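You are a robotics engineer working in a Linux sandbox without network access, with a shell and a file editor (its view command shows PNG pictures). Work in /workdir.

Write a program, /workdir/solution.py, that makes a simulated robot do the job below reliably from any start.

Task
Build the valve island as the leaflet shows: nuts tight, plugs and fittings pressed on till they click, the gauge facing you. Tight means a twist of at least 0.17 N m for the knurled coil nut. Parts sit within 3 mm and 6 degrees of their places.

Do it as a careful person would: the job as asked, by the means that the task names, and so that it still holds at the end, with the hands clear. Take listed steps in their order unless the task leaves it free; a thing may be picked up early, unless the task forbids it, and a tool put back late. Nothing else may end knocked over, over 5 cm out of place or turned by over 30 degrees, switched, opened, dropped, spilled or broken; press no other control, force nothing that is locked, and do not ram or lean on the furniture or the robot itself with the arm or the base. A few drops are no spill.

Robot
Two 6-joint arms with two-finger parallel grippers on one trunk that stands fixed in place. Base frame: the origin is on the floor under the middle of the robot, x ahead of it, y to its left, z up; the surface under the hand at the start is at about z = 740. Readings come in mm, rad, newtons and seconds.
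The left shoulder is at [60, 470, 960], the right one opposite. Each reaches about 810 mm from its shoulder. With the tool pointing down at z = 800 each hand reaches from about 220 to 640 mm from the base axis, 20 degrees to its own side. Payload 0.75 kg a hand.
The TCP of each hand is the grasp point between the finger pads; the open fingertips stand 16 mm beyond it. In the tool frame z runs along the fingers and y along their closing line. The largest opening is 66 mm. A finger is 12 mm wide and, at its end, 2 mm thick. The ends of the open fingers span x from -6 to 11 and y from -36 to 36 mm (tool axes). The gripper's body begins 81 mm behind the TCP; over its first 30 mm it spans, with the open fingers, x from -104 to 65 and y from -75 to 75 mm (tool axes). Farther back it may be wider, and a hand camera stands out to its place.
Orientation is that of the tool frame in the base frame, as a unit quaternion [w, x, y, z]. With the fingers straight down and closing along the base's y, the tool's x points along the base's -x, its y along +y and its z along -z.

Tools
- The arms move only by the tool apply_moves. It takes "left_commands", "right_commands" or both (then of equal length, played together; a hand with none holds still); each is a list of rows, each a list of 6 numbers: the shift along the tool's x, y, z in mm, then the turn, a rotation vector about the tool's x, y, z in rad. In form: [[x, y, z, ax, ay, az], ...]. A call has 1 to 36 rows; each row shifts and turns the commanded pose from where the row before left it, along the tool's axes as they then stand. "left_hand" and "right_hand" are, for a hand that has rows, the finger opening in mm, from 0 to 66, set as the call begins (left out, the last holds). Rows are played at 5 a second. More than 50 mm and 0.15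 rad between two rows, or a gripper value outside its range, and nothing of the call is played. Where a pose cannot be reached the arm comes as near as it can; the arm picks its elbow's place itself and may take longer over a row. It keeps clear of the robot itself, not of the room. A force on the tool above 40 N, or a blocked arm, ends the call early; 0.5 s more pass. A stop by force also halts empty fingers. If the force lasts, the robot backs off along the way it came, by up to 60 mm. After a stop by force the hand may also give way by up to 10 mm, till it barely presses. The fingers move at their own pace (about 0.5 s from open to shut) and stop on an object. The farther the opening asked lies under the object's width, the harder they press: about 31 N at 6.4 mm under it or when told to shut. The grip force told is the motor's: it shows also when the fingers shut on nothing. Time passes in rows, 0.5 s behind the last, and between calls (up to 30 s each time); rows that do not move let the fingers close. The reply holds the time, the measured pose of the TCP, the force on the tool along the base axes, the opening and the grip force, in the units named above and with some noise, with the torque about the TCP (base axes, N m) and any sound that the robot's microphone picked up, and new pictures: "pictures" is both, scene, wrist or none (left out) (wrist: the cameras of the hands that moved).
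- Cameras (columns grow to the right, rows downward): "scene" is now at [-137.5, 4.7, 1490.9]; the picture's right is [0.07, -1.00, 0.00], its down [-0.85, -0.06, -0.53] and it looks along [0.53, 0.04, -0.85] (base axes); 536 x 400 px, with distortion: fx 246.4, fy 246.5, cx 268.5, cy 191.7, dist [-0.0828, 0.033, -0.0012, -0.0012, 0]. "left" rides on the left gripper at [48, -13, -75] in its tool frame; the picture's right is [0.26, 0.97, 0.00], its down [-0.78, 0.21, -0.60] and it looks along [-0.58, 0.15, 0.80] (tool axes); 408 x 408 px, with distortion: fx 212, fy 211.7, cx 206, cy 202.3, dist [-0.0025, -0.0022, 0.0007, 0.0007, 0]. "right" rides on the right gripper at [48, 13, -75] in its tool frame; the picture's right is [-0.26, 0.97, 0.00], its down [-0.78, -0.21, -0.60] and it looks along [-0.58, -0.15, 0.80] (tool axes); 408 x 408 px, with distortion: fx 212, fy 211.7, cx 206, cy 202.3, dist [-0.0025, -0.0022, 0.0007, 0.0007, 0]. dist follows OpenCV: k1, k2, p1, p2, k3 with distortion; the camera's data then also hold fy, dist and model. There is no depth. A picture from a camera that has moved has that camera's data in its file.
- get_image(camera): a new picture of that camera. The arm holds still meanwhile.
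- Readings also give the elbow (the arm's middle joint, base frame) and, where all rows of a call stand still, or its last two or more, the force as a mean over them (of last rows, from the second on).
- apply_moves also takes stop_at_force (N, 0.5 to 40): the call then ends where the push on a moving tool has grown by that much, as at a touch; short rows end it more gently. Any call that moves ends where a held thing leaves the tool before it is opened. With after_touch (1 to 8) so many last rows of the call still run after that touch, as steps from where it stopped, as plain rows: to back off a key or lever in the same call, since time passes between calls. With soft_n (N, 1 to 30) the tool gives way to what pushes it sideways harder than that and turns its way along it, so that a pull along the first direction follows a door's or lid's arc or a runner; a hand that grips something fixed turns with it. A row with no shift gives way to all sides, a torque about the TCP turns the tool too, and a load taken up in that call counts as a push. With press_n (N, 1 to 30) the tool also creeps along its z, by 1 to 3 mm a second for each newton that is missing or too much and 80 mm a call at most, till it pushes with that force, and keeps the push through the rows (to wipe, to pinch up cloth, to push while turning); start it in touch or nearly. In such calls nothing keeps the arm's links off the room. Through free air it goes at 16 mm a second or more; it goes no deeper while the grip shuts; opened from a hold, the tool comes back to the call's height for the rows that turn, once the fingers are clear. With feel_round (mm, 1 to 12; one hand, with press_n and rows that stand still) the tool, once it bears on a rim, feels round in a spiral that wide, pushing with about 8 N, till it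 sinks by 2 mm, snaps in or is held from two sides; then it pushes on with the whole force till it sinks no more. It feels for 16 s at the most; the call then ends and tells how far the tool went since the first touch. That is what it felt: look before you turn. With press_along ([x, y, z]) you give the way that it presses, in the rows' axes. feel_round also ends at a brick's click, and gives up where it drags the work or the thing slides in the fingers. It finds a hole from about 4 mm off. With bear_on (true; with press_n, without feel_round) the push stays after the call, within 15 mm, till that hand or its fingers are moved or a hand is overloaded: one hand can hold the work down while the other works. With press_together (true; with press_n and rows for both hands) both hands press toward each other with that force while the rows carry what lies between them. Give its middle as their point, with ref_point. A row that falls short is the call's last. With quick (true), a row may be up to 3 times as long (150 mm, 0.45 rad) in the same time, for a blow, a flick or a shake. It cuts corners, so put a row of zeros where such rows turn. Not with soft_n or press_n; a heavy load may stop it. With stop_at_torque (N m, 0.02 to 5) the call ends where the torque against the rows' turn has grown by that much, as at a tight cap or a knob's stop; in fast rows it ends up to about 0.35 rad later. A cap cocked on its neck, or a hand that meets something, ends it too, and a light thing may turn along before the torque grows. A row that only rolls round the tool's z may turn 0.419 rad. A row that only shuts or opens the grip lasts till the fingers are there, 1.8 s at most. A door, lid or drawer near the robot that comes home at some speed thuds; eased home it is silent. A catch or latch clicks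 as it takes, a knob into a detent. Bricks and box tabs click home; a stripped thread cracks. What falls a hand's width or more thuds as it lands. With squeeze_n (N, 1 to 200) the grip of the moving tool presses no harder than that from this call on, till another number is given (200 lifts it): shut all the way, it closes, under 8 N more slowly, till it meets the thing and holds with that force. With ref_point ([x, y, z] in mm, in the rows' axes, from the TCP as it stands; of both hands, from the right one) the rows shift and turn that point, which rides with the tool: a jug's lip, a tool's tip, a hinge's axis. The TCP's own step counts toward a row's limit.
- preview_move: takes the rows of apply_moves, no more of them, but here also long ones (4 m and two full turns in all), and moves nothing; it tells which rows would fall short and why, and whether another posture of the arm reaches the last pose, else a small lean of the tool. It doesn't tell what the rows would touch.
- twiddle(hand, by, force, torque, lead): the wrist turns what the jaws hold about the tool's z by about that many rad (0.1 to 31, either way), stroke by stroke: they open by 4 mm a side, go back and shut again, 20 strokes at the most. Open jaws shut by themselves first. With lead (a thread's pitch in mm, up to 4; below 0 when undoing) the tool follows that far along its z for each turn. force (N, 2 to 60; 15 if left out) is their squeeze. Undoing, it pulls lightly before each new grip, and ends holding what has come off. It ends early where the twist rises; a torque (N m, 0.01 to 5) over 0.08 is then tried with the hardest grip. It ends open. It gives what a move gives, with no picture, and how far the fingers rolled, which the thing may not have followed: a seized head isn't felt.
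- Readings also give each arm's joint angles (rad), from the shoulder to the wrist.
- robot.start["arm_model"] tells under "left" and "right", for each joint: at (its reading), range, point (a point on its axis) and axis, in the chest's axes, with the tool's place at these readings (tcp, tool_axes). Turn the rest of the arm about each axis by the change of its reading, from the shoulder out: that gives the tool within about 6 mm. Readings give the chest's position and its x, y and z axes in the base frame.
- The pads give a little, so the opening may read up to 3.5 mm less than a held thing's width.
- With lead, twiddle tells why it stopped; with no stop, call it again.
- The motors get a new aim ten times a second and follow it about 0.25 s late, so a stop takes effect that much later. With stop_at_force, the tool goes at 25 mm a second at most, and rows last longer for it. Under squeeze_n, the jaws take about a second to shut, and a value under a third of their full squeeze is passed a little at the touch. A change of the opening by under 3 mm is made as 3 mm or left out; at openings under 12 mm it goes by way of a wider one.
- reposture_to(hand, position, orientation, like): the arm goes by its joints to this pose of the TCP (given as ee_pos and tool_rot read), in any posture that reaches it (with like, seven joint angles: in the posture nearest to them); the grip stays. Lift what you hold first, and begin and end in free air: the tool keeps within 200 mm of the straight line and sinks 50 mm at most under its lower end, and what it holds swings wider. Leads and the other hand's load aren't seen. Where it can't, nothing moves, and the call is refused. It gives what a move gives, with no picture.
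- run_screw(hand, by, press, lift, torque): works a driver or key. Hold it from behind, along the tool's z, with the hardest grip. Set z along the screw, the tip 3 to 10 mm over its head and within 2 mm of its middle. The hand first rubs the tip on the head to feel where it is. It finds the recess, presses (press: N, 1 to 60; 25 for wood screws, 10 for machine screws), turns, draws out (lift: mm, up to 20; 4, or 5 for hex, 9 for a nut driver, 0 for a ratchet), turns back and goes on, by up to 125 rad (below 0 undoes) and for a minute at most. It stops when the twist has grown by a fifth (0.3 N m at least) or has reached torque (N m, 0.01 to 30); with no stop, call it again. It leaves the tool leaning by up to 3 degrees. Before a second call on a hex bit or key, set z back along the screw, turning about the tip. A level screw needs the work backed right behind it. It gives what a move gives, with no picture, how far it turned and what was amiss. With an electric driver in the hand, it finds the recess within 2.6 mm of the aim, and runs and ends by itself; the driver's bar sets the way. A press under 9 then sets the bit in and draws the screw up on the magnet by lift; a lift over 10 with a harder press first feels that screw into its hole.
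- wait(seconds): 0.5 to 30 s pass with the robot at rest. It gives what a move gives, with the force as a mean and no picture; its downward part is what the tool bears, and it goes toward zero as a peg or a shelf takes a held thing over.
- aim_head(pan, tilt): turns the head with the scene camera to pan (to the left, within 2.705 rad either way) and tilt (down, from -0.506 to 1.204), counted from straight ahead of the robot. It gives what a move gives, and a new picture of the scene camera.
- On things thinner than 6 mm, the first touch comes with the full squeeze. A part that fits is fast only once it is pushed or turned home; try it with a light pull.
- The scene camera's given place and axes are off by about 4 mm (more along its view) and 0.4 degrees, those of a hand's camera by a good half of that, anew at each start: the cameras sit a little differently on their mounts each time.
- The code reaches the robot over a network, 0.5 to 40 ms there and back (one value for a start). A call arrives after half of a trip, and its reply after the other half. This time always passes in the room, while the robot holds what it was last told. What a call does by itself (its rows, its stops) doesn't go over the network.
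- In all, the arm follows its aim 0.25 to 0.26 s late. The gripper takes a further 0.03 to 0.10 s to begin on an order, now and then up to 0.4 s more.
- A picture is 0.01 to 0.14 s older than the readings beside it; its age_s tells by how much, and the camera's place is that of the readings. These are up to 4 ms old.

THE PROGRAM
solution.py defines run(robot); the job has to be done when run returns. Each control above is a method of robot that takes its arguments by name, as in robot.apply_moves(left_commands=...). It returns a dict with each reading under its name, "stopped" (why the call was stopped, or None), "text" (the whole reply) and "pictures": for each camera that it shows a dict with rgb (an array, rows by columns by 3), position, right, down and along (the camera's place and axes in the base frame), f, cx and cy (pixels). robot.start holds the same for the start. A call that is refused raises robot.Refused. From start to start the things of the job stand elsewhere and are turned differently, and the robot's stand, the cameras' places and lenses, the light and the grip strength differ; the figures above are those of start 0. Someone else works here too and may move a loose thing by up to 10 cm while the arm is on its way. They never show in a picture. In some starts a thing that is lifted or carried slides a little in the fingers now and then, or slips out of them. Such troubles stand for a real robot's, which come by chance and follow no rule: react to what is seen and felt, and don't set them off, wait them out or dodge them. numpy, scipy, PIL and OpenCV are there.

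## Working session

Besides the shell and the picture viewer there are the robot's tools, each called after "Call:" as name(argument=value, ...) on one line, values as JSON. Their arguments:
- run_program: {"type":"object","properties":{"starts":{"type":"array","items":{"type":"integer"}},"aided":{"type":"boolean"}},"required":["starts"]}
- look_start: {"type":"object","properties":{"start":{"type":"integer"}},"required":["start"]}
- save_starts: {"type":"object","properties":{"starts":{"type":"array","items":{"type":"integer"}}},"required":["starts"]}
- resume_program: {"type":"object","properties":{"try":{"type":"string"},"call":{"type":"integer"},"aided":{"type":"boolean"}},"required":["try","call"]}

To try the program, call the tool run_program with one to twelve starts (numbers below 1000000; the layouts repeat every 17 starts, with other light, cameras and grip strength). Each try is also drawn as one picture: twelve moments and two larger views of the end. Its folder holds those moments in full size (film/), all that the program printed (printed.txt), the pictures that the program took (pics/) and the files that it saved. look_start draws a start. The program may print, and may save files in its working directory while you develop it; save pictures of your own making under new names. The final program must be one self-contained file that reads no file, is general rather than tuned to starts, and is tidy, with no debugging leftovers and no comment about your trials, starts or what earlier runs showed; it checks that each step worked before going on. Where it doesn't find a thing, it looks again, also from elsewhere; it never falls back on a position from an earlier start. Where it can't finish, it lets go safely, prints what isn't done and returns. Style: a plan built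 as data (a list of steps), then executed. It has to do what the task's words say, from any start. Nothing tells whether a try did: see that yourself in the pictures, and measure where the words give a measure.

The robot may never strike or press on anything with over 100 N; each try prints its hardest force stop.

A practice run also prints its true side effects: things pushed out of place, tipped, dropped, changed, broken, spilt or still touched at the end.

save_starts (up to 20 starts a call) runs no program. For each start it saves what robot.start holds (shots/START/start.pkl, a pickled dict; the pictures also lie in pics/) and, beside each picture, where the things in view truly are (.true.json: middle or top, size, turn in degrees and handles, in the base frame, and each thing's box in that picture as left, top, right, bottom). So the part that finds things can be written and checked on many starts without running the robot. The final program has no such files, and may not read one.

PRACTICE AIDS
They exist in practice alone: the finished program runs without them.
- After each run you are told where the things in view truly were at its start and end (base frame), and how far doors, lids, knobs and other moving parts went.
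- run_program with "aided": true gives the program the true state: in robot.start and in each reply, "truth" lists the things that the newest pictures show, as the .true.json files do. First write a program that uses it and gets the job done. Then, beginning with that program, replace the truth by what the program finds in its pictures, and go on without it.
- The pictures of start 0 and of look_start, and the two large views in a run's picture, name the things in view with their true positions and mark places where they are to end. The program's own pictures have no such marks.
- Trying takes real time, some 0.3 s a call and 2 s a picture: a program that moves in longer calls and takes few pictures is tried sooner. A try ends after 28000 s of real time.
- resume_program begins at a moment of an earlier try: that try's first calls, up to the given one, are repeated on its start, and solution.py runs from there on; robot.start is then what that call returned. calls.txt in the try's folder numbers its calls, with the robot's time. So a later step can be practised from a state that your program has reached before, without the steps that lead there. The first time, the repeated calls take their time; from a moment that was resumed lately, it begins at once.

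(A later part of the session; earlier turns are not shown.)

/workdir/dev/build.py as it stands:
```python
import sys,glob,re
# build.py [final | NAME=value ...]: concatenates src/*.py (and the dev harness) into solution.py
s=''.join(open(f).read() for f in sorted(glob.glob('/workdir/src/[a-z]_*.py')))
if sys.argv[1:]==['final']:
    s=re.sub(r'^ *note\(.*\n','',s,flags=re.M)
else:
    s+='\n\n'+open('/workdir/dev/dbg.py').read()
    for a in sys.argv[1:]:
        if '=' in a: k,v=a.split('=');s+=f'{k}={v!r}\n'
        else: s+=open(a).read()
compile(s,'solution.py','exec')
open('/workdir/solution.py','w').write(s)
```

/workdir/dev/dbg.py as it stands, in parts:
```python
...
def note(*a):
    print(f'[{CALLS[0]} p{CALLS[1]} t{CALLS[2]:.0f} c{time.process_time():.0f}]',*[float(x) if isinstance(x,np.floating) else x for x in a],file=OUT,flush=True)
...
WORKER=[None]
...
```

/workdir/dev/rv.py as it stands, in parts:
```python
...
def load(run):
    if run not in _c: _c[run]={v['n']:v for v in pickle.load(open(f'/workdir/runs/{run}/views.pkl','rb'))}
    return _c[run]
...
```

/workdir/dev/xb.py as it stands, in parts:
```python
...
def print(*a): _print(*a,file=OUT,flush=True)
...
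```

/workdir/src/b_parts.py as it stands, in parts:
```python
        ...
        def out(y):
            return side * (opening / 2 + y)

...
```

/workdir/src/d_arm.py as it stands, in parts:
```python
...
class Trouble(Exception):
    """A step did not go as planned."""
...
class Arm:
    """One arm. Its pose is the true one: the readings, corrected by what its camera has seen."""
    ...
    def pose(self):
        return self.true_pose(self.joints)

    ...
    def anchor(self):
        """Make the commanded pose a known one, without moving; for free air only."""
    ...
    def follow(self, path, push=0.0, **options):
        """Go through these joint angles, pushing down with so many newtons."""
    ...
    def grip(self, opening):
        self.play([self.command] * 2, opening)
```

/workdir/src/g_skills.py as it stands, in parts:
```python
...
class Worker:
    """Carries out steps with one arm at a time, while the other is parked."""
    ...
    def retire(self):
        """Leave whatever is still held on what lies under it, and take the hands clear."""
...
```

Call:
run_program(starts=[11,14])

```text
start 11: the program ran to its end; ended at 1907 s after 1072 calls; force stops 0; side effects: none; picture: runs/029_start11/film.png
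truly, at the start (base frame, mm): blue valve middle [377.0, 0.0, 753.0], turned -126.0 degrees; solenoid coil middle [626.0, 259.0, 755.0], turned -74.0 degrees; green valve middle [388.0, 159.0, 753.0], turned -90.0 degrees; solenoid coil middle [675.0, 186.0, 755.0], turned -82.0 degrees; red valve middle [508.0, 243.0, 753.0], turned -78.0 degrees; solenoid coil middle [536.0, 123.0, 755.0], turned -64.0 degrees; knurled coil nut middle [368.0, -164.0, 748.0], turned 51.0 degrees; coil plug middle [468.0, -203.0, 754.0], turned -73.0 degrees; knurled coil nut middle [385.0, -288.0, 748.0], turned 60.0 degrees; coil plug middle [516.0, -300.0, 754.0], turned -116.0 degrees; knurled coil nut middle [446.0, -373.0, 748.0], turned 94.0 degrees; coil plug middle [489.0, -246.0, 754.0], turned -88.0 degrees; bronze silencer middle [592.0, -262.0, 770.0], turned -70.0 degrees; bronze silencer middle [617.0, -328.0, 770.0], turned -70.0 degrees; stem elbow middle [647.0, -249.0, 765.0], turned -70.0 degrees; pressure gauge middle [669.0, -308.0, 778.0], turned -70.0 degrees
truly, at the end (base frame, mm): blue valve middle [577.0, 2.0, 781.0], turned -89.0 degrees; solenoid coil middle [575.0, -52.0, 809.0], turned -91.0 degrees; green valve middle [577.0, -53.0, 781.0], turned -90.0 degrees; solenoid coil middle [576.0, -107.0, 809.0], turned -90.0 degrees; red valve middle [577.0, -108.0, 781.0], turned -90.0 degrees; solenoid coil middle [576.0, 2.0, 809.0], turned -91.0 degrees; knurled coil nut middle [591.0, -53.0, 832.0], turned -51.0 degrees; coil plug middle [553.0, -52.0, 819.0], turned -89.0 degrees; knurled coil nut middle [591.0, 3.0, 832.0], turned 158.0 degrees; coil plug middle [553.0, 3.0, 819.0], turned -90.0 degrees; knurled coil nut middle [591.0,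 -108.0, 832.0], turned -153.0 degrees; coil plug middle [553.0, -107.0, 819.0], turned -90.0 degrees; bronze silencer middle [599.0, 52.0, 791.0], turned 150.0 degrees; bronze silencer middle [555.0, 53.0, 791.0], turned 0.0 degrees; stem elbow middle [551.0, -164.0, 786.0], turned -89.0 degrees; pressure gauge middle [603.0, -157.0, 800.0], turned -90.0 degrees
The valve island is built.

start 14: the program ran to its end; ended at 2004 s after 1152 calls; force stops 0; side effects: none; picture: runs/029_start14/film.png
truly, at the start (base frame, mm): blue valve middle [418.0, 67.0, 753.0], turned -52.0 degrees; solenoid coil middle [587.0, 266.0, 755.0], turned -87.0 degrees; green valve middle [367.0, 199.0, 753.0], turned -87.0 degrees; solenoid coil middle [628.0, 196.0, 755.0], turned -103.0 degrees; red valve middle [486.0, 139.0, 753.0], turned -99.0 degrees; solenoid coil middle [626.0, 115.0, 755.0], turned -111.0 degrees; knurled coil nut middle [356.0, -133.0, 748.0], turned 94.0 degrees; coil plug middle [492.0, -215.0, 754.0], turned -95.0 degrees; knurled coil nut middle [475.0, -260.0, 748.0], turned 93.0 degrees; coil plug middle [465.0, -318.0, 754.0], turned -90.0 degrees; knurled coil nut middle [398.0, -270.0, 748.0], turned 108.0 degrees; coil plug middle [524.0, -298.0, 754.0], turned -74.0 degrees; bronze silencer middle [604.0, -240.0, 770.0], turned -82.0 degrees; bronze silencer middle [614.0, -309.0, 770.0], turned -82.0 degrees; stem elbow middle [660.0, -239.0, 765.0], turned -82.0 degrees; pressure gauge middle [669.0, -301.0, 778.0], turned -82.0 degrees
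truly, at the end (base frame, mm): blue valve middle [577.0, 3.0, 781.0], turned -90.0 degrees; solenoid coil middle [576.0, 3.0, 809.0], turned -91.0 degrees; green valve middle [577.0, -52.0, 781.0], turned -90.0 degrees; solenoid coil middle [575.0, -107.0, 809.0], turned -90.0 degrees; red valve middle [577.0, -108.0, 781.0], turned -90.0 degrees; solenoid coil middle [576.0, -52.0, 809.0], turned -90.0 degrees; knurled coil nut middle [591.0, -107.0, 832.0], turned -103.0 degrees; coil plug middle [554.0, 3.0, 819.0], turned -90.0 degrees; knurled coil nut middle [591.0, -52.0, 832.0], turned 12.0 degrees; coil plug middle [553.0, -52.0, 819.0], turned -90.0 degrees; knurled coil nut middle [591.0, 3.0, 832.0], turned 28.0 degrees; coil plug middle [553.0, -107.0, 819.0], turned -91.0 degrees; bronze silencer middle [599.0, 53.0, 791.0], turned 125.0 degrees; bronze silencer middle [555.0, 53.0, 791.0], turned -10.0 degrees; stem elbow middle [551.0, -164.0, 786.0], turned -90.0 degrees; pressure gauge middle [603.0, -157.0, 800.0], turned -90.0 degrees
The valve island is built.
```

```bash
cd /workdir; cat dev/sum.sh; dev/sum.sh 029 20; grep -n "lost\|take \|match\|put down" runs/029_start11/out.txt | sed -n 17,45p; cat runs/029_start11/printed.txt
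```

```text
#!/bin/bash
# sum.sh NNN : troubles in each run
for d in /workdir/runs/$1_start*; do echo "## $(basename $d): $(tail -1 $d/out.txt)"; grep -E "trouble raised|Traceback|Error|fell|thud|pop|crack|stopped" $d/out.txt | grep -v "   low" | grep -v "torque grew" | grep -v "raised: the .* arm was stopp" | cut -c1-150 | head -${2:-25}; done
## 029_start11: [1072 p133 t1907 c52] END
[559 p71 t955 c29]   trouble raised: the fingers have missed the blue nut
## 029_start14: [1152 p145 t2004 c62] END
[280 p46 t436 c23]   >> apply_moves stopped in row 3 (right hand): the held thing left the tool; the commanded pose is now the measured one ['stopped 
[280 p46 t436 c23] TROUBLE the right arm was stopped in row 3 (right hand): the held thing left the tool; the commanded pose is now the measured one
[739 p89 t1287 c38]   >> apply_moves stopped in row 8 (right hand): the held thing left the tool; the commanded pose is now the measured one ['stopped
[739 p89 t1287 c38] TROUBLE the right arm was stopped in row 8 (right hand): the held thing left the tool; the commanded pose is now the measured one
[880 p101 t1589 c43]   >> apply_moves stopped in row 13 (right hand): the held thing left the tool; the commanded pose is now the measured one ['stopp
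[880 p101 t1589 c43] TROUBLE the right arm was stopped in row 13 (right hand): the held thing left the tool; the commanded pose is now the measured on
[939 p110 t1680 c48]   trouble raised: the fingers have missed the plug
30:[49 p11 t71 c7]   match plug 0.96 (array([ 505.71, -307.49,  739.65]), -26, 0)
31:[49 p11 t71 c7]   match silencer 0.89 (array([ 602.8 , -332.82,  748.13]), 20, 0)
32:[49 p11 t71 c7]   match silencer 0.82 (array([ 578.36, -267.23,  747.99]), 21, 0)
33:[49 p11 t71 c8]   match coil 0.89 (array([534.04, 123.94, 739.39]), 26, 0)
34:[49 p11 t71 c8]   match coil 0.17 (array([348.7 , 163.14, 739.9 ]), 179, 0)
35:[49 p11 t71 c8]   match green valve 0.92 (array([386.8 , 151.69, 739.69]), 0, 0)
36:[49 p11 t71 c9]   match plug 0.53 (array([467.69, 369.3 , 740.36]), -125, 0)
37:[49 p11 t71 c9]   match red valve 0.98 (array([505.06, 239.52, 739.34]), 13, 1)
38:[49 p11 t71 c9]   match coil 0.08 (array([ 429.23, -381.17,  740.12]), 96, 0)
39:[49 p11 t71 c10]   match coil 0.12 (array([ 481.64, -254.78,  740.08]), -40, 0)
40:[49 p11 t71 c10]   match nut 0.84 (array([ 433.17, -379.44,  739.21]), 0, 0)
41:[49 p11 t71 c10]   match plug 0.97 (array([ 479.73, -252.47,  739.57]), 1, 0)
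42:[49 p11 t71 c10]   match coil 0.97 (array([624.42, 257.11, 739.46]), 17, 0)
43:[49 p11 t71 c11]   match coil 0.96 (array([673.42, 182.3 , 739.81]), 8, 0)
47:[49 p11 t71 c11] take blue valve left 7.7 [373.5  -14.01 739.52] [-15.   0.  19.] True
48:[56 p12 t92 c11]   match blue valve 0.98 (array([373.38, -16.95, 740.77]), -36, 0)
71:[88 p16 t148 c12] lost blue valve
76:[90 p17 t149 c14] take green valve left 11.5 [386.8  151.69 739.69] [-5.  0. 17.] False
78:[94 p18 t156 c14]   match green valve 1.0 (array([384.78, 152.41, 739.  ]), 0, 0)
81:[100 p19 t163 c14] put down green valve [440.    44.1  740.05] 11.3
84:[109 p20 t176 c14] take green valve right 2.0 [440.53  43.9  740.05] [-5.  0. 17.] True
85:[115 p21 t186 c14]   match green valve 0.99 (array([444.81,  42.5 , 739.42]), 90, 1)
111:[149 p25 t249 c16] lost green valve
117:[151 p26 t250 c17] take red valve left 10.5 [505.06 239.52 739.34] [-5.  0. 17.] False
118:[157 p27 t261 c17]   match red valve 1.0 (array([502.89, 240.47, 737.76]), 12, 1)
121:[163 p28 t268 c17] put down red valve [364.1   20.   740.05] 10.4
124:[172 p29 t279 c18] take red valve right 1.2 [363.48  20.84 740.05] [-5.  0. 17.] True
125:[178 p30 t290 c18]   match red valve 0.96 (array([363.89,  19.94, 737.84]), 0, 0)
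149:[211 p34 t346 c18] lost red valve
The valve island is built.
```

```bash
cd /workdir && grep -n -B22 -A22 "missed the blue nut" runs/029_start11/out.txt | cut -c1-170 | sed -n 1,50p; echo; sed -n '/\[880 p101/,/===== fit red plug/p' runs/029_start14/out.txt | grep -v "   low" | cut -c1-170 | head -70
```

```text
385-[533 p70 t911 c29]   miss [ 0.37  0.62 -1.9 ]
386-[533 p70 t911 c29]    at [ 0.37  0.62 -1.9 ]
387-[535 p70 t915 c29]    stroke 0.77 True -78.0 22.6
388-[537 p70 t921 c29]   miss [ 2.85 -4.15  5.89]
389-[538 p70 t922 c29]   miss [-0.53  0.87 -3.62]
390-[538 p70 t922 c29]    at [-0.53  0.87 -3.62]
391-[540 p70 t926 c29]    stroke 0.51 True -78.0 22.8
392-[542 p70 t931 c29]   miss [-0.28 -0.01 -4.74]
393-[543 p70 t932 c29]   miss [ 0.98 -2.75  5.3 ]
394-[543 p70 t932 c29]    at [ 0.98 -2.75  5.3 ]
395-[545 p70 t936 c29]    stroke 0.25 True -78.0 22.4
396-[547 p70 t941 c29]   miss [-0.11 -2.34 -0.16]
397-[548 p70 t942 c29]   miss [-0.72  1.11 -0.71]
398-[548 p70 t942 c29]    at [-0.72  1.11 -0.71]
399-[550 p70 t945 c29]   >> apply_moves stopped in row 4 (left hand): the torque grew by the amount asked; the commanded pose is now the measured one ['stopped in row 4 (
400-[550 p70 t945 c29]    stroke -0.02 False -17.2 22.2
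401-[554 p70 t950 c29]   settle [0.4 0.4 0.3]
402-[555 p71 t950 c29]   register False 0.72 536 [ 0.02 -0.1  -0.36 -0.12  0.12 -0.23]
403-[555 p71 t950 c29]   inspect blue nut 0.96 80 [ 0.24 -0.17  0.04 -0.3   0.09 -0.  ]
404-[556 p71 t951 c29]   miss [-1.73 -1.52  1.71]
405-[557 p71 t952 c29]   miss [ -0.52   2.12 -10.23]
406-[557 p71 t952 c29]    at [ -0.52   2.12 -10.23]
407:[559 p71 t955 c29]   trouble raised: the fingers have missed the blue nut
408:[559 p71 t955 c29] TROUBLE the fingers have missed the blue nut
409-[561 p71 t957 c29] STEP tighten blue nut 1
410-[561 p71 t957 c29] tighten left [ -2. -78.] 133.0
411-[565 p72 t961 c30]   register False 0.75 426 [ 0.17 -0.02  0.03  0.1  -0.26  0.02]
412-[565 p72 t961 c30]   inspect blue nut 0.92 76 [ 0.12  0.05  0.2  -0.29 -0.14 -0.  ]
413-[566 p72 t962 c30]    at [-1.21 -0.74 -1.01]
414-[568 p72 t965 c30]   >> apply_moves stopped in row 4 (left hand): the torque grew by the amount asked; the commanded pose is now the measured one ['stopped in row 4 (
415-[568 p72 t965 c30]    stroke 0.2 False -24.799999999999997 22.0
416-[571 p72 t969 c30]    at [-1.7  -1.06 -2.41]
417-[573 p72 t972 c30]   >> apply_moves stopped in row 4 (left hand): the torque grew by the amount asked; the commanded pose is now the measured one ['stopped in row 4 (
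418-[573 p72 t972 c30]    stroke 0.2 False -24.799999999999997 22.2
419-[578 p73 t977 c30]   register False 0.72 531 [-0.17 -0.04 -0.27 -0.21  0.12 -0.14]
420-[578 p73 t977 c30]   inspect blue nut 0.96 81 [ 0.08 -0.08  0.11 -0.09  0.11 -0.  ]
421-[579 p73 t978 c30] ===== fit green nut
422-[579 p73 t978 c30] STEP fit green nut 0
423-[579 p73 t978 c30] take nut right 4.1 [ 353.4  -170.69  739.26] [0. 0. 8.] True
424-[585 p74 t991 c30]   match nut 0.97 (array([ 354.31, -171.32,  739.  ]), -40, 0)
425-[589 p75 t996 c30]   miss [ 0.7  -0.61  0.88]
426-[590 p75 t997 c30]   shut 22.8 32.9
427-[595 p76 t1004 c31]   hold 0.93 67 [-0.09 -0.12 -0.3   0.37 -0.41 -0.21]
428-[595 p76 t1004 c31]   register False 0.87 628 [ 0.26  1.1   0.2  -0.1  -0.02 -0.05]
429-[598 p77 t1007 c31]   hold 0.96 67 [ 0.06  0.1  -0.14 -0.    0.03 -0.01]
430-[598 p77 t1007 c31]   register False 0.85 626 [ 0.11 -0.41  0.17 -0.24 -0.08 -0.12]

[880 p101 t1589 c43]   >> apply_moves stopped in row 13 (right hand): the held thing left the tool; the commanded pose is now the measured one ['stopped in row 13 (right 
[880 p101 t1589 c43]   trouble raised: the right arm was stopped in row 13 (right hand): the held thing left the tool; the commanded pose is now the measured one
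[880 p101 t1589 c43] TROUBLE the right arm was stopped in row 13 (right hand): the held thing left the tool; the commanded pose is now the measured one
[882 p101 t1592 c43] STEP tighten red nut 1
[882 p101 t1592 c44] tighten right [ 86. -14.] 148.0
[885 p101 t1600 c44]   settle [-0.3  0.1 -1.7]
[886 p102 t1600 c44]   register False 0.92 705 [-0.32 -0.05  0.03 -0.21 -0.3  -0.24]
[886 p102 t1600 c44]   inspect red nut 0.91 69 [ 0.15 -0.35  0.28  0.69  0.29 -0.  ]
[887 p102 t1603 c44]    at [-0.57 -0.99 -2.31]
[889 p102 t1607 c44]   >> apply_moves stopped in row 9 (right hand): the torque grew by the amount asked; the commanded pose is now the measured one ['stopped in row 9 (r
[889 p102 t1607 c45]    stroke 0.28 False 39.84615384615385 22.4
[892 p102 t1611 c45]    at [-0.14 -1.79 -1.11]
[894 p102 t1613 c45]   >> apply_moves stopped in row 3 (right hand): the torque grew by the amount asked; the commanded pose is now the measured one ['stopped in row 3 (r
[894 p102 t1613 c45]    stroke 0.28 False 70.61538461538461 22.4
[899 p103 t1618 c45]   register False 0.91 608 [-0.48 -0.    0.34 -0.24 -0.42 -0.39]
[899 p103 t1618 c45]   inspect red nut 0.97 74 [ 0.22 -0.16 -0.08  0.87 -0.19 -0.  ]
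[900 p103 t1619 c45] ===== fit blue plug
[900 p103 t1619 c45] STEP fit blue plug 0
[900 p103 t1619 c45] take plug right 3.6 [ 504.05 -220.65  739.59] [ 0.  0. 17.] True
[903 p103 t1627 c46]   settle [-0.4 -0.3 -0.7]
[904 p104 t1627 c46]   match plug 0.83 (array([ 504.21, -220.68,  738.62]), -5, 0)
[908 p105 t1631 c46]   miss [ 1.24 -0.13  0.14]
[909 p105 t1632 c46]   shut 20.8 31.0
[913 p105 t1640 c46]   settle [-0.4  0.1 -0.4]
[914 p106 t1640 c46]   hold 0.81 84 [-0.33 -0.05  0.95 -0.46 -0.71  0.27]
[914 p106 t1640 c46]   register False 0.87 571 [-0.02  0.12  0.29 -0.04  0.29 -0.11]
[917 p107 t1643 c47]   hold 0.79 87 [-0.05 -0.02  0.1   0.01 -0.03 -0.06]
[917 p107 t1643 c47]   register False 0.86 615 [-0.16  0.07  0.05  0.04  0.23 -0.07]
[924 p107 t1659 c47]   >> apply_moves None ['heard: snap']
[927 p107 t1663 c47] lost plug
[928 p107 t1664 c47]   settle [0.4 0.6 1.6]
[929 p108 t1664 c47]   register False 0.91 586 [ 0.55 -0.12  0.01 -0.05  0.2   0.07]
[929 p108 t1664 c47]   inspect blue plug 0.96 110 [-0.3  -0.08  0.41 -0.01 -0.29  0.6 ]
[929 p108 t1664 c47] ===== fit green plug
[929 p108 t1664 c47] STEP fit green plug 0
[929 p108 t1664 c48] take plug right 4.2 [ 476.43 -322.86  739.68] [ 0.  0. 17.] True
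[932 p108 t1674 c48]   settle [-0.5 -0.8 -0.9]
[933 p109 t1674 c48]   match plug 0.89 (array([ 477.14, -323.48,  738.87]), 0, 0)
[937 p110 t1678 c48]   miss [1.12 0.05 0.89]
[938 p110 t1679 c48]   shut 0.0 24.2
[938 p110 t1679 c48] lost plug
[939 p110 t1680 c48]   trouble raised: the fingers have missed the plug
[939 p110 t1680 c48] TROUBLE the fingers have missed the plug
[940 p110 t1681 c48] STEP fit green plug 1
[948 p112 t1695 c48]   register False 0.86 682 [ 0.4  -0.07  1.12 -0.03  0.61  0.02]
[948 p112 t1695 c50]   match plug 0.88 (array([ 455.81, -254.68,  739.44]), 0, 0)
[948 p112 t1695 c50] take plug right 3.0 [ 455.81 -254.68  739.44] [ 0.  0. 17.] True
[952 p113 t1704 c50]   match plug 0.86 (array([ 455.68, -254.25,  738.93]), 2, 0)
[956 p114 t1708 c50]   miss [-0.87 -1.71 -1.07]
[957 p114 t1709 c50]   miss [-0.73 -0.33 -1.17]
[958 p114 t1710 c50]   shut 20.8 30.9
[963 p115 t1718 c50]   hold 0.75 108 [-0.26  0.28 -0.66 -0.25  0.86 -0.37]
[963 p115 t1718 c51]   register False 0.78 1398 [ 0.41  0.23 -0.45 -0.24  0.42 -0.05]
[966 p116 t1720 c51]   hold 0.83 127 [-0.17 -0.07  0.16 -0.05 -0.64  0.16]
[966 p116 t1720 c51]   register False 0.79 1327 [ 0.42  0.11 -0.35 -0.04  0.71 -0.05]
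[972 p116 t1734 c51]   >> apply_moves None ['heard: snap']
[975 p116 t1737 c51] lost plug
[976 p116 t1738 c51]   settle [-0.6  1.7  2.8]
[977 p117 t1738 c51]   register False 0.79 1472 [ 0.19  0.16  0.19 -0.04 -0.29 -0.02]
[977 p117 t1738 c51]   inspect green plug 0.88 120 [ 0.08  0.44  0.03  0.3  -0.33  0.34]
[977 p117 t1738 c51] ===== fit red plug
```

```bash
cd /workdir && cat > dev/inj.py <<'EOF'

# ---- drop injector (development only): lets each part fall once on its first loaded travel
import random
INJ=dict(armed=False,n=0,rng=None)
SKIP_TIGHTEN=True
_follow=Arm.follow
_travel=Worker.travel
def _truth(kind):
    return [(t.get('name'),t.get('middle'),t.get('turn')) for t in (WORKER[0].link.reading.get('truth') or []) if kind.split()[-1] in str(t.get('name'))]
def _travelled(self,arm,goal,opening=None):
    if self.load and INJ['armed']:
        INJ['armed']=False
        def cut(a,path,push=0.0,**o):
            Arm.follow=_follow
            k=INJ['rng'].choice([0,0,3,4,5,6,6,7,8,len(path)//2]);k=min(k,len(path)-2)
            if k: a.follow(path[:k])
            a.follow(path[k:k+2],opening=self.width+7)
            note('INJECT drop',self.load.kind,k,len(path),(a.pose@self.held)[:3,3])
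            a.grip(0);a.aim,a.command,a.bearing=a.joints,a.joints,np.zeros(6);a.anchor()
            raise Trouble('injected slip')
        Arm.follow=cut
    try: return _travel(self,arm,goal,opening)
    finally: Arm.follow=_follow
Worker.travel=_travelled
_carry2=Worker.carry_out
def _carried2(self,step):
    if INJ['rng'] is None: INJ['rng']=random.Random(int(abs(self.bench.pose[0,3])*1000))
    if step.action=='tighten' and SKIP_TIGHTEN: return
    if step.base and step.base not in self.bench.fitted: note('SKIPPED',step.name);return
    INJ['armed']=step.action=='fit' and (not ONLY or any(k in step.kind for k in ONLY.split(',')))
    try: _carry2(self,step)
    except Trouble as e:
        note('STEP FAILED',step.name,e);print('FAILED',step.name,e)
        if self.load: self.retire()
Worker.carry_out=_carried2
ONLY=''
EOF
python dev/build.py dev/inj.py
```

```text
(no output)
```

Call:
run_program(starts=[0,5], aided=true)

```text
start 0: the program ran to its end; ended at 2390 s after 1513 calls; force stops 0; side effects: none; picture: runs/030_start0/film.png
truly, at the start (base frame, mm): blue valve middle [379.0, 102.0, 753.0], turned -88.0 degrees; solenoid coil middle [624.0, 258.0, 755.0], turned -58.0 degrees; green valve middle [394.0, 237.0, 753.0], turned -106.0 degrees; solenoid coil middle [471.0, 71.0, 755.0], turned -78.0 degrees; red valve middle [377.0, 147.0, 753.0], turned -90.0 degrees; solenoid coil middle [585.0, 139.0, 755.0], turned -113.0 degrees; knurled coil nut middle [397.0, -220.0, 748.0], turned 121.0 degrees; coil plug middle [464.0, -199.0, 754.0], turned -125.0 degrees; knurled coil nut middle [477.0, -314.0, 748.0], turned 72.0 degrees; coil plug middle [527.0, -311.0, 754.0], turned -113.0 degrees; knurled coil nut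 middle [445.0, -249.0, 748.0], turned 88.0 degrees; coil plug middle [499.0, -247.0, 754.0], turned -75.0 degrees; bronze silencer middle [605.0, -250.0, 770.0], turned -68.0 degrees; bronze silencer middle [631.0, -315.0, 770.0], turned -68.0 degrees; stem elbow middle [660.0, -235.0, 765.0], turned -68.0 degrees; pressure gauge middle [683.0, -294.0, 778.0], turned -68.0 degrees
truly, at the end (base frame, mm): blue valve middle [577.0, 3.0, 781.0], turned -90.0 degrees; solenoid coil middle [576.0, -107.0, 809.0], turned -91.0 degrees; green valve middle [577.0, -52.0, 781.0], turned -90.0 degrees; solenoid coil middle [575.0, 2.0, 809.0], turned -90.0 degrees; red valve middle [577.0, -107.0, 781.0], turned -90.0 degrees; solenoid coil middle [576.0, -52.0, 809.0], turned -90.0 degrees; knurled coil nut middle [591.0, 2.0, 840.0], turned 20.0 degrees; coil plug middle [553.0, -52.0, 819.0], turned -89.0 degrees; knurled coil nut middle [347.0, -19.0, 748.0], turned 100.0 degrees; coil plug middle [553.0, 2.0, 819.0], turned -89.0 degrees; knurled coil nut middle [591.0, -52.0, 840.0], turned 22.0 degrees; coil plug middle [553.0, -107.0, 819.0], turned -89.0 degrees; bronze silencer middle [599.0, 53.0, 791.0], turned 130.0 degrees; bronze silencer middle [555.0, 53.0, 791.0], turned -2.0 degrees; stem elbow middle [597.0, -212.0, 755.0], turned -138.0 degrees; pressure gauge middle [560.0, -439.0, 755.0], turned -153.0 degrees
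FAILED red nut fit red nut: the nut does not go on
FAILED front right elbow fit front right elbow: no hand can bring the elbow to its place
FAILED rear right gauge fit rear right gauge: no hand can bring the gauge to its place
The valve island is built.

start 5: the program ran to its end; ended at 1847 s after 1134 calls; force stops 0; side effects: none; picture: runs/030_start5/film.png
truly, at the start (base frame, mm): blue valve middle [459.0, 32.0, 753.0], turned -69.0 degrees; solenoid coil middle [490.0, 156.0, 755.0], turned -94.0 degrees; green valve middle [428.0, 271.0, 753.0], turned -73.0 degrees; solenoid coil middle [573.0, 197.0, 755.0], turned -98.0 degrees; red valve middle [383.0, 186.0, 753.0], turned -59.0 degrees; solenoid coil middle [656.0, 132.0, 755.0], turned -61.0 degrees; knurled coil nut middle [376.0, -116.0, 748.0], turned 70.0 degrees; coil plug middle [475.0, -119.0, 754.0], turned -102.0 degrees; knurled coil nut middle [482.0, -242.0, 748.0], turned 77.0 degrees; coil plug middle [401.0, -268.0, 754.0], turned -91.0 degrees; knurled coil nut middle [433.0, -349.0, 748.0], turned 109.0 degrees; coil plug middle [491.0, -351.0, 754.0], turned -71.0 degrees; bronze silencer middle [656.0, -246.0, 770.0], turned -124.0 degrees; bronze silencer middle [617.0, -305.0, 770.0], turned -124.0 degrees; stem elbow middle [699.0, -283.0, 765.0], turned -124.0 degrees; pressure gauge middle [663.0, -336.0, 778.0], turned -124.0 degrees
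truly, at the end (base frame, mm): blue valve middle [369.0, 67.0, 753.0], turned 163.0 degrees; solenoid coil middle [575.0, -53.0, 809.0], turned -91.0 degrees; green valve middle [577.0, -52.0, 781.0], turned -90.0 degrees; solenoid coil middle [576.0, -107.0, 809.0], turned -91.0 degrees; red valve middle [577.0, -107.0, 781.0], turned -89.0 degrees; solenoid coil middle [656.0, 132.0, 755.0], turned -61.0 degrees; knurled coil nut middle [591.0, -107.0, 840.0], turned -64.0 degrees; coil plug middle [406.0, -53.0, 756.0], turned 74.0 degrees; knurled coil nut middle [591.0, -52.0, 840.0], turned 163.0 degrees; coil plug middle [553.0, -52.0, 819.0], turned -90.0 degrees; knurled coil nut middle [433.0, -349.0, 748.0], turned 109.0 degrees; coil plug middle [613.0, -229.0, 751.0], turned 161.0 degrees; bronze silencer middle [673.0, -181.0, 748.0], turned -111.0 degrees; bronze silencer middle [599.0, 53.0, 791.0], turned -134.0 degrees; stem elbow middle [682.0, -231.0, 766.0], turned -4.0 degrees; pressure gauge middle [766.0, -410.0, 750.0], turned 89.0 degrees
FAILED blue valve fit blue valve: no steady grasp is found for the blue valve
FAILED red plug fit red plug: the plug is not where it was
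FAILED front left silencer fit front left silencer: no hand can bring the silencer to its place
FAILED front right elbow fit front right elbow: no hand can bring the elbow to its place
FAILED rear right gauge fit rear right gauge: no hand can bring the gauge to its place
The valve island is built.
```

```bash
cd /workdir; cat > dev/sum2.sh <<'EOF'
#!/bin/bash
# sum2.sh RUN "step name": the log of one step, without the chatter
awk -v s="===== fit $2" 'index($0,s){p=1;print;next} /=====/{p=0} p' /workdir/runs/$1/out.txt | grep -vE "${3:-   low|settle|trouble raised|  miss|register|>> apply_moves None}" | sed 's/array//; s/ t[0-9]* c[0-9]*//' | cut -c1-150
EOF
chmod +x dev/sum2.sh; dev/sum2.sh 030_start0 "red nut" | head -70; dev/sum2.sh 030_start5 "blue valve" | head -50
```

```text
[610 p101] ===== fit red nut
[610 p101] STEP fit red nut 0
[610 p101] take nut right 12.3 [ 532.73 -232.58  751.74] [0. 0. 8.] True
[614 p102]   match nut 0.73 (([ 532.64, -232.69,  751.85]), 53, 90)
[620 p103]   shut 22.4 31.3
[624 p103] INJECT drop nut 3 28 [ 545.34 -240.3   800.64]
[626 p103] TROUBLE injected slip
[626 p103] lost nut
[628 p103] STEP fit red nut 1
[636 p105]   match nut 0.96 (([ 589.94, -297.07,  751.69]), -176, 90)
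[636 p105] take nut right 8.2 [ 589.94 -297.07  751.69] [0. 0. 8.] True
[641 p106]   match nut 0.72 (([ 590.26, -297.24,  751.88]), 93, 90)
[646 p107]   shut 22.4 30.6
[652 p108]   hold 0.84 53 [-0.49  0.46  1.04 -0.21 -1.16  0.18]
[655 p109]   hold 0.82 51 [-0.03  0.12  0.13 -0.04  0.31 -0.  ]
[664 p110]   hold 0.76 48 [-0.07  0.    0.03  0.22 -0.19 -0.3 ]
[673 p111]   hold 0.79 49 [-0.01  0.14 -0.07 -0.23  0.05  0.24]
[680 p111] TROUBLE the nut does not go on
[682 p111] put down nut [344.48 -14.48 751.9 ] 17.0
[686 p112]   hold 0.73 45 [ 0.    0.21  0.17 -0.94  2.18  1.22]
[688 p112]   landed [-0.94 -0.14  0.65  0.31  0.15  0.  ]
[691 p112] STEP fit red nut 2
[691 p112] take nut right 5.5 [345.04 -14.85 751.9 ] [0. 0. 8.] True
[695 p113]   match nut 0.65 (([343.15, -17.68, 751.61]), 139, 90)
[700 p114]   shut 23.0 30.7
[705 p115]   hold 0.8 59 [-0.5  -0.14 -0.22 -0.26 -1.02  0.3 ]
[708 p116]   hold 0.79 57 [ 0.03  0.05 -0.07 -0.07  0.22  0.06]
[717 p117]   hold 0.83 62 [ 0.04  0.12 -0.21  0.13  0.24 -0.15]
[726 p118]   hold 0.8 59 [ 0.    0.01  0.01  0.14 -0.01 -0.15]
[733 p118] TROUBLE the nut does not go on
[735 p118] put down nut [400.  -30.  739.5] 14.3
[739 p119]   hold 0.92 68 [-0.65 -0.41  1.54  0.54 -1.5  -0.54]
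[741 p119]   landed [-0.49 -0.57  1.52 -0.28 -0.07  0.16]
[744 p119] STEP fit red nut 3
[744 p119] take nut right 3.4 [400.74 -30.14 739.5 ] [0. 0. 8.] True
[748 p120]   match nut 0.88 (([400.88, -30.09, 740.31]), 130, 0)
[753 p121]   shut 22.6 31.1
[758 p122]   hold 0.89 62 [ 0.24 -0.18 -0.98 -0.08 -0.31  0.02]
[761 p123]   hold 0.88 60 [ 0.27  0.18 -0.51 -0.18  0.13  0.14]
[770 p124]   hold 0.85 57 [ 0.15  0.02 -0.18 -0.14  2.28  0.07]
[779 p125]   hold 0.85 56 [ 0.11  0.03 -0.24  0.04  0.35 -0.02]
[786 p125] TROUBLE the nut does not go on
[788 p125] put down nut [350.  -20.  739.5] 16.9
[792 p126]   hold 0.86 60 [-0.13 -0.2   0.41  0.27  0.53 -0.24]
[794 p126]   landed [-0.07 -1.37  1.72 -0.24 -0.29 -0.13]
[797 p126] STEP fit red nut 4
[797 p126] take nut right 3.4 [351.02 -19.08 739.5 ] [0. 0. 8.] True
[801 p127]   match nut 0.9 (([353.12, -16.26, 740.31]), -45, 0)
[806 p128]   shut 22.4 31.3
[811 p129]   hold 0.9 61 [ 0.23 -0.2  -0.92 -0.01 -0.21 -0.  ]
[814 p130]   hold 0.86 55 [ 0.28  0.14 -0.44 -0.09  0.31  0.07]
[823 p131]   hold 0.85 56 [ 0.12  0.06 -0.13 -0.04  0.8   0.03]
[833 p132]   hold 0.81 57 [ 0.12  0.03 -0.09  0.05  0.25 -0.02]
[841 p132] TROUBLE the nut does not go on
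[843 p132] put down nut [350.  -20.  739.5] 16.8
[847 p133]   hold 0.84 59 [-0.21 -0.18  0.52  0.13  0.22 -0.12]
[849 p133]   landed [-0.12  1.25  1.61  0.33 -0.23  0.22]
[852 p133] STEP fit red nut 5
[852 p133] take nut right 3.4 [350.79 -19.03 739.5 ] [0. 0. 8.] True
[856 p134]   match nut 0.9 (([350.67, -18.1 , 740.23]), 135, 0)
[862 p135]   shut 22.2 30.9
[867 p136]   hold 0.91 64 [ 0.78 -0.11 -1.26  0.46 -0.03 -0.24]
[870 p137]   hold 0.9 62 [ 0.3   0.17 -0.49 -0.19  0.25  0.13]
[879 p138]   hold 0.87 59 [ 0.17 -0.03 -0.22 -0.11  0.94  0.05]
[888 p139]   hold 0.87 59 [ 0.06  0.01 -0.03 -0.02  0.17  0.01]
[895 p139] TROUBLE the nut does not go on
[897 p139] put down nut [350.  -20.  739.5] 45.8
[901 p140]   hold 0.9 63 [-0.21 -0.11  0.56 -0.14 -0.19  0.05]
[903 p140]   landed [ 0.36  0.86  1.38  0.08 -0.17  0.44]
[906 p140] STEP fit red nut 6
[49 p11] ===== fit blue valve
[49 p11] STEP fit blue valve 0
[49 p11] take blue valve left 7.7 [475.37  43.08 738.73] [-15.   0.  19.] True
[55 p12]   match blue valve 1.0 (([476.37,  42.59, 738.65]), 22, 0)
[60 p13]   shut 27.3 32.2
[64 p13] INJECT drop blue valve 6 12 [570.22  11.1  868.4 ]
[66 p13] TROUBLE injected slip
[66 p13] lost blue valve
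[68 p13] STEP fit blue valve 1
[76 p15]   match blue valve 1.0 (([377.2 ,  82.88, 738.42]), 73, 0)
[76 p15] take blue valve right 13.0 [377.2   82.88 738.42] [-15.   0.  19.] True
[82 p16]   match blue valve 0.77 (([367.51,  59.14, 741.67]), -106, 0)
[84 p17] take blue valve left 12.6 [367.51  59.14 741.67] [-15.   0.  19.] True
[90 p18]   match blue valve 0.94 (([377.68,  83.55, 739.95]), 74, 0)
[92 p19] take blue valve right 12.7 [377.68  83.55 739.95] [-15.   0.  19.] True
[98 p20]   match blue valve 0.79 (([367.47,  58.98, 741.86]), -106, 0)
[100 p21] TROUBLE no steady grasp is found for the blue valve
[101 p21] STEP fit blue valve 2
[101 p21] take blue valve left 12.6 [367.47  58.98 741.86] [-15.   0.  19.] True
[107 p22]   match blue valve 0.95 (([377.75,  83.31, 739.99]), 74, 0)
[109 p23] take blue valve right 12.6 [377.75  83.31 739.99] [-15.   0.  19.] True
[115 p24]   match blue valve 0.77 (([367.85,  58.88, 741.92]), -106, 0)
[117 p25] take blue valve left 12.6 [367.85  58.88 741.92] [-15.   0.  19.] True
[123 p26]   match blue valve 0.95 (([377.71,  83.48, 739.7 ]), 74, 0)
[125 p27] TROUBLE no steady grasp is found for the blue valve
[126 p27] STEP fit blue valve 3
[126 p27] take blue valve right 12.6 [377.71  83.48 739.7 ] [-15.   0.  19.] True
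[132 p28]   match blue valve 0.83 (([367.75,  59.04, 741.66]), -106, 0)
[134 p29] take blue valve left 12.6 [367.75  59.04 741.66] [-15.   0.  19.] True
[140 p30]   match blue valve 0.95 (([377.73,  83.46, 739.78]), 74, 0)
[142 p31] take blue valve right 12.6 [377.73  83.46 739.78] [-15.   0.  19.] True
[148 p32]   match blue valve 0.79 (([367.63,  58.88, 741.8 ]), -106, 0)
[150 p33] TROUBLE no steady grasp is found for the blue valve
[151 p33] STEP fit blue valve 4
[151 p33] take blue valve left 12.6 [367.63  58.88 741.8 ] [-15.   0.  19.] True
[157 p34]   match blue valve 0.94 (([377.85,  83.7 , 739.88]), 74, 0)
[159 p35] take blue valve right 12.7 [377.85  83.7  739.88] [-15.   0.  19.] True
[165 p36]   match blue valve 0.77 (([367.63,  58.92, 741.67]), -106, 0)
[167 p37] take blue valve left 12.6 [367.63  58.92 741.67] [-15.   0.  19.] True
[173 p38]   match blue valve 0.98 (([377.59,  83.46, 739.87]), 74, 0)
[175 p39] TROUBLE no steady grasp is found for the blue valve
[176 p39] STEP fit blue valve 5
[176 p39] take blue valve right 12.7 [377.59  83.46 739.87] [-15.   0.  19.] True
[182 p40]   match blue valve 0.77 (([367.5 ,  59.08, 741.65]), -106, 0)
[184 p41] take blue valve left 12.6 [367.5   59.08 741.65] [-15.   0.  19.] True
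[190 p42]   match blue valve 0.91 (([377.9 ,  83.52, 740.  ]), 74, 0)
[192 p43] take blue valve right 12.8 [377.9   83.52 740.  ] [-15.   0.  19.] True
[198 p44]   match blue valve 0.77 (([367.67,  58.9 , 741.94]), -106, 0)
[200 p45] TROUBLE no steady grasp is found for the blue valve
[201 p45] STEP fit blue valve 6
```

```bash
cd /workdir && cat tmp/v.py; python tmp/v.py 030_start5:15,16,18 030_start0:102,105,106,120,122,127
```

```text
exec(open('/workdir/dev/rv.py').read())
ims=[]
for a in sys.argv[1:]:
    run,ns=a.split(':')
    for n in ns.split(','):
        d=load(run)[int(n)];im=d['pic']['rgb'][...,::-1]
        im=(im[::-1,::-1] if d['arm']!='scene' else cv2.resize(im[40:240,168:368],(408,408),interpolation=cv2.INTER_CUBIC)).copy()
        cv2.putText(im,f'{run} {n}',(3,14),0,0.5,(255,0,0),1);ims.append(im)
cv2.imwrite('/workdir/tmp/o.png',sheet(ims,3))
```

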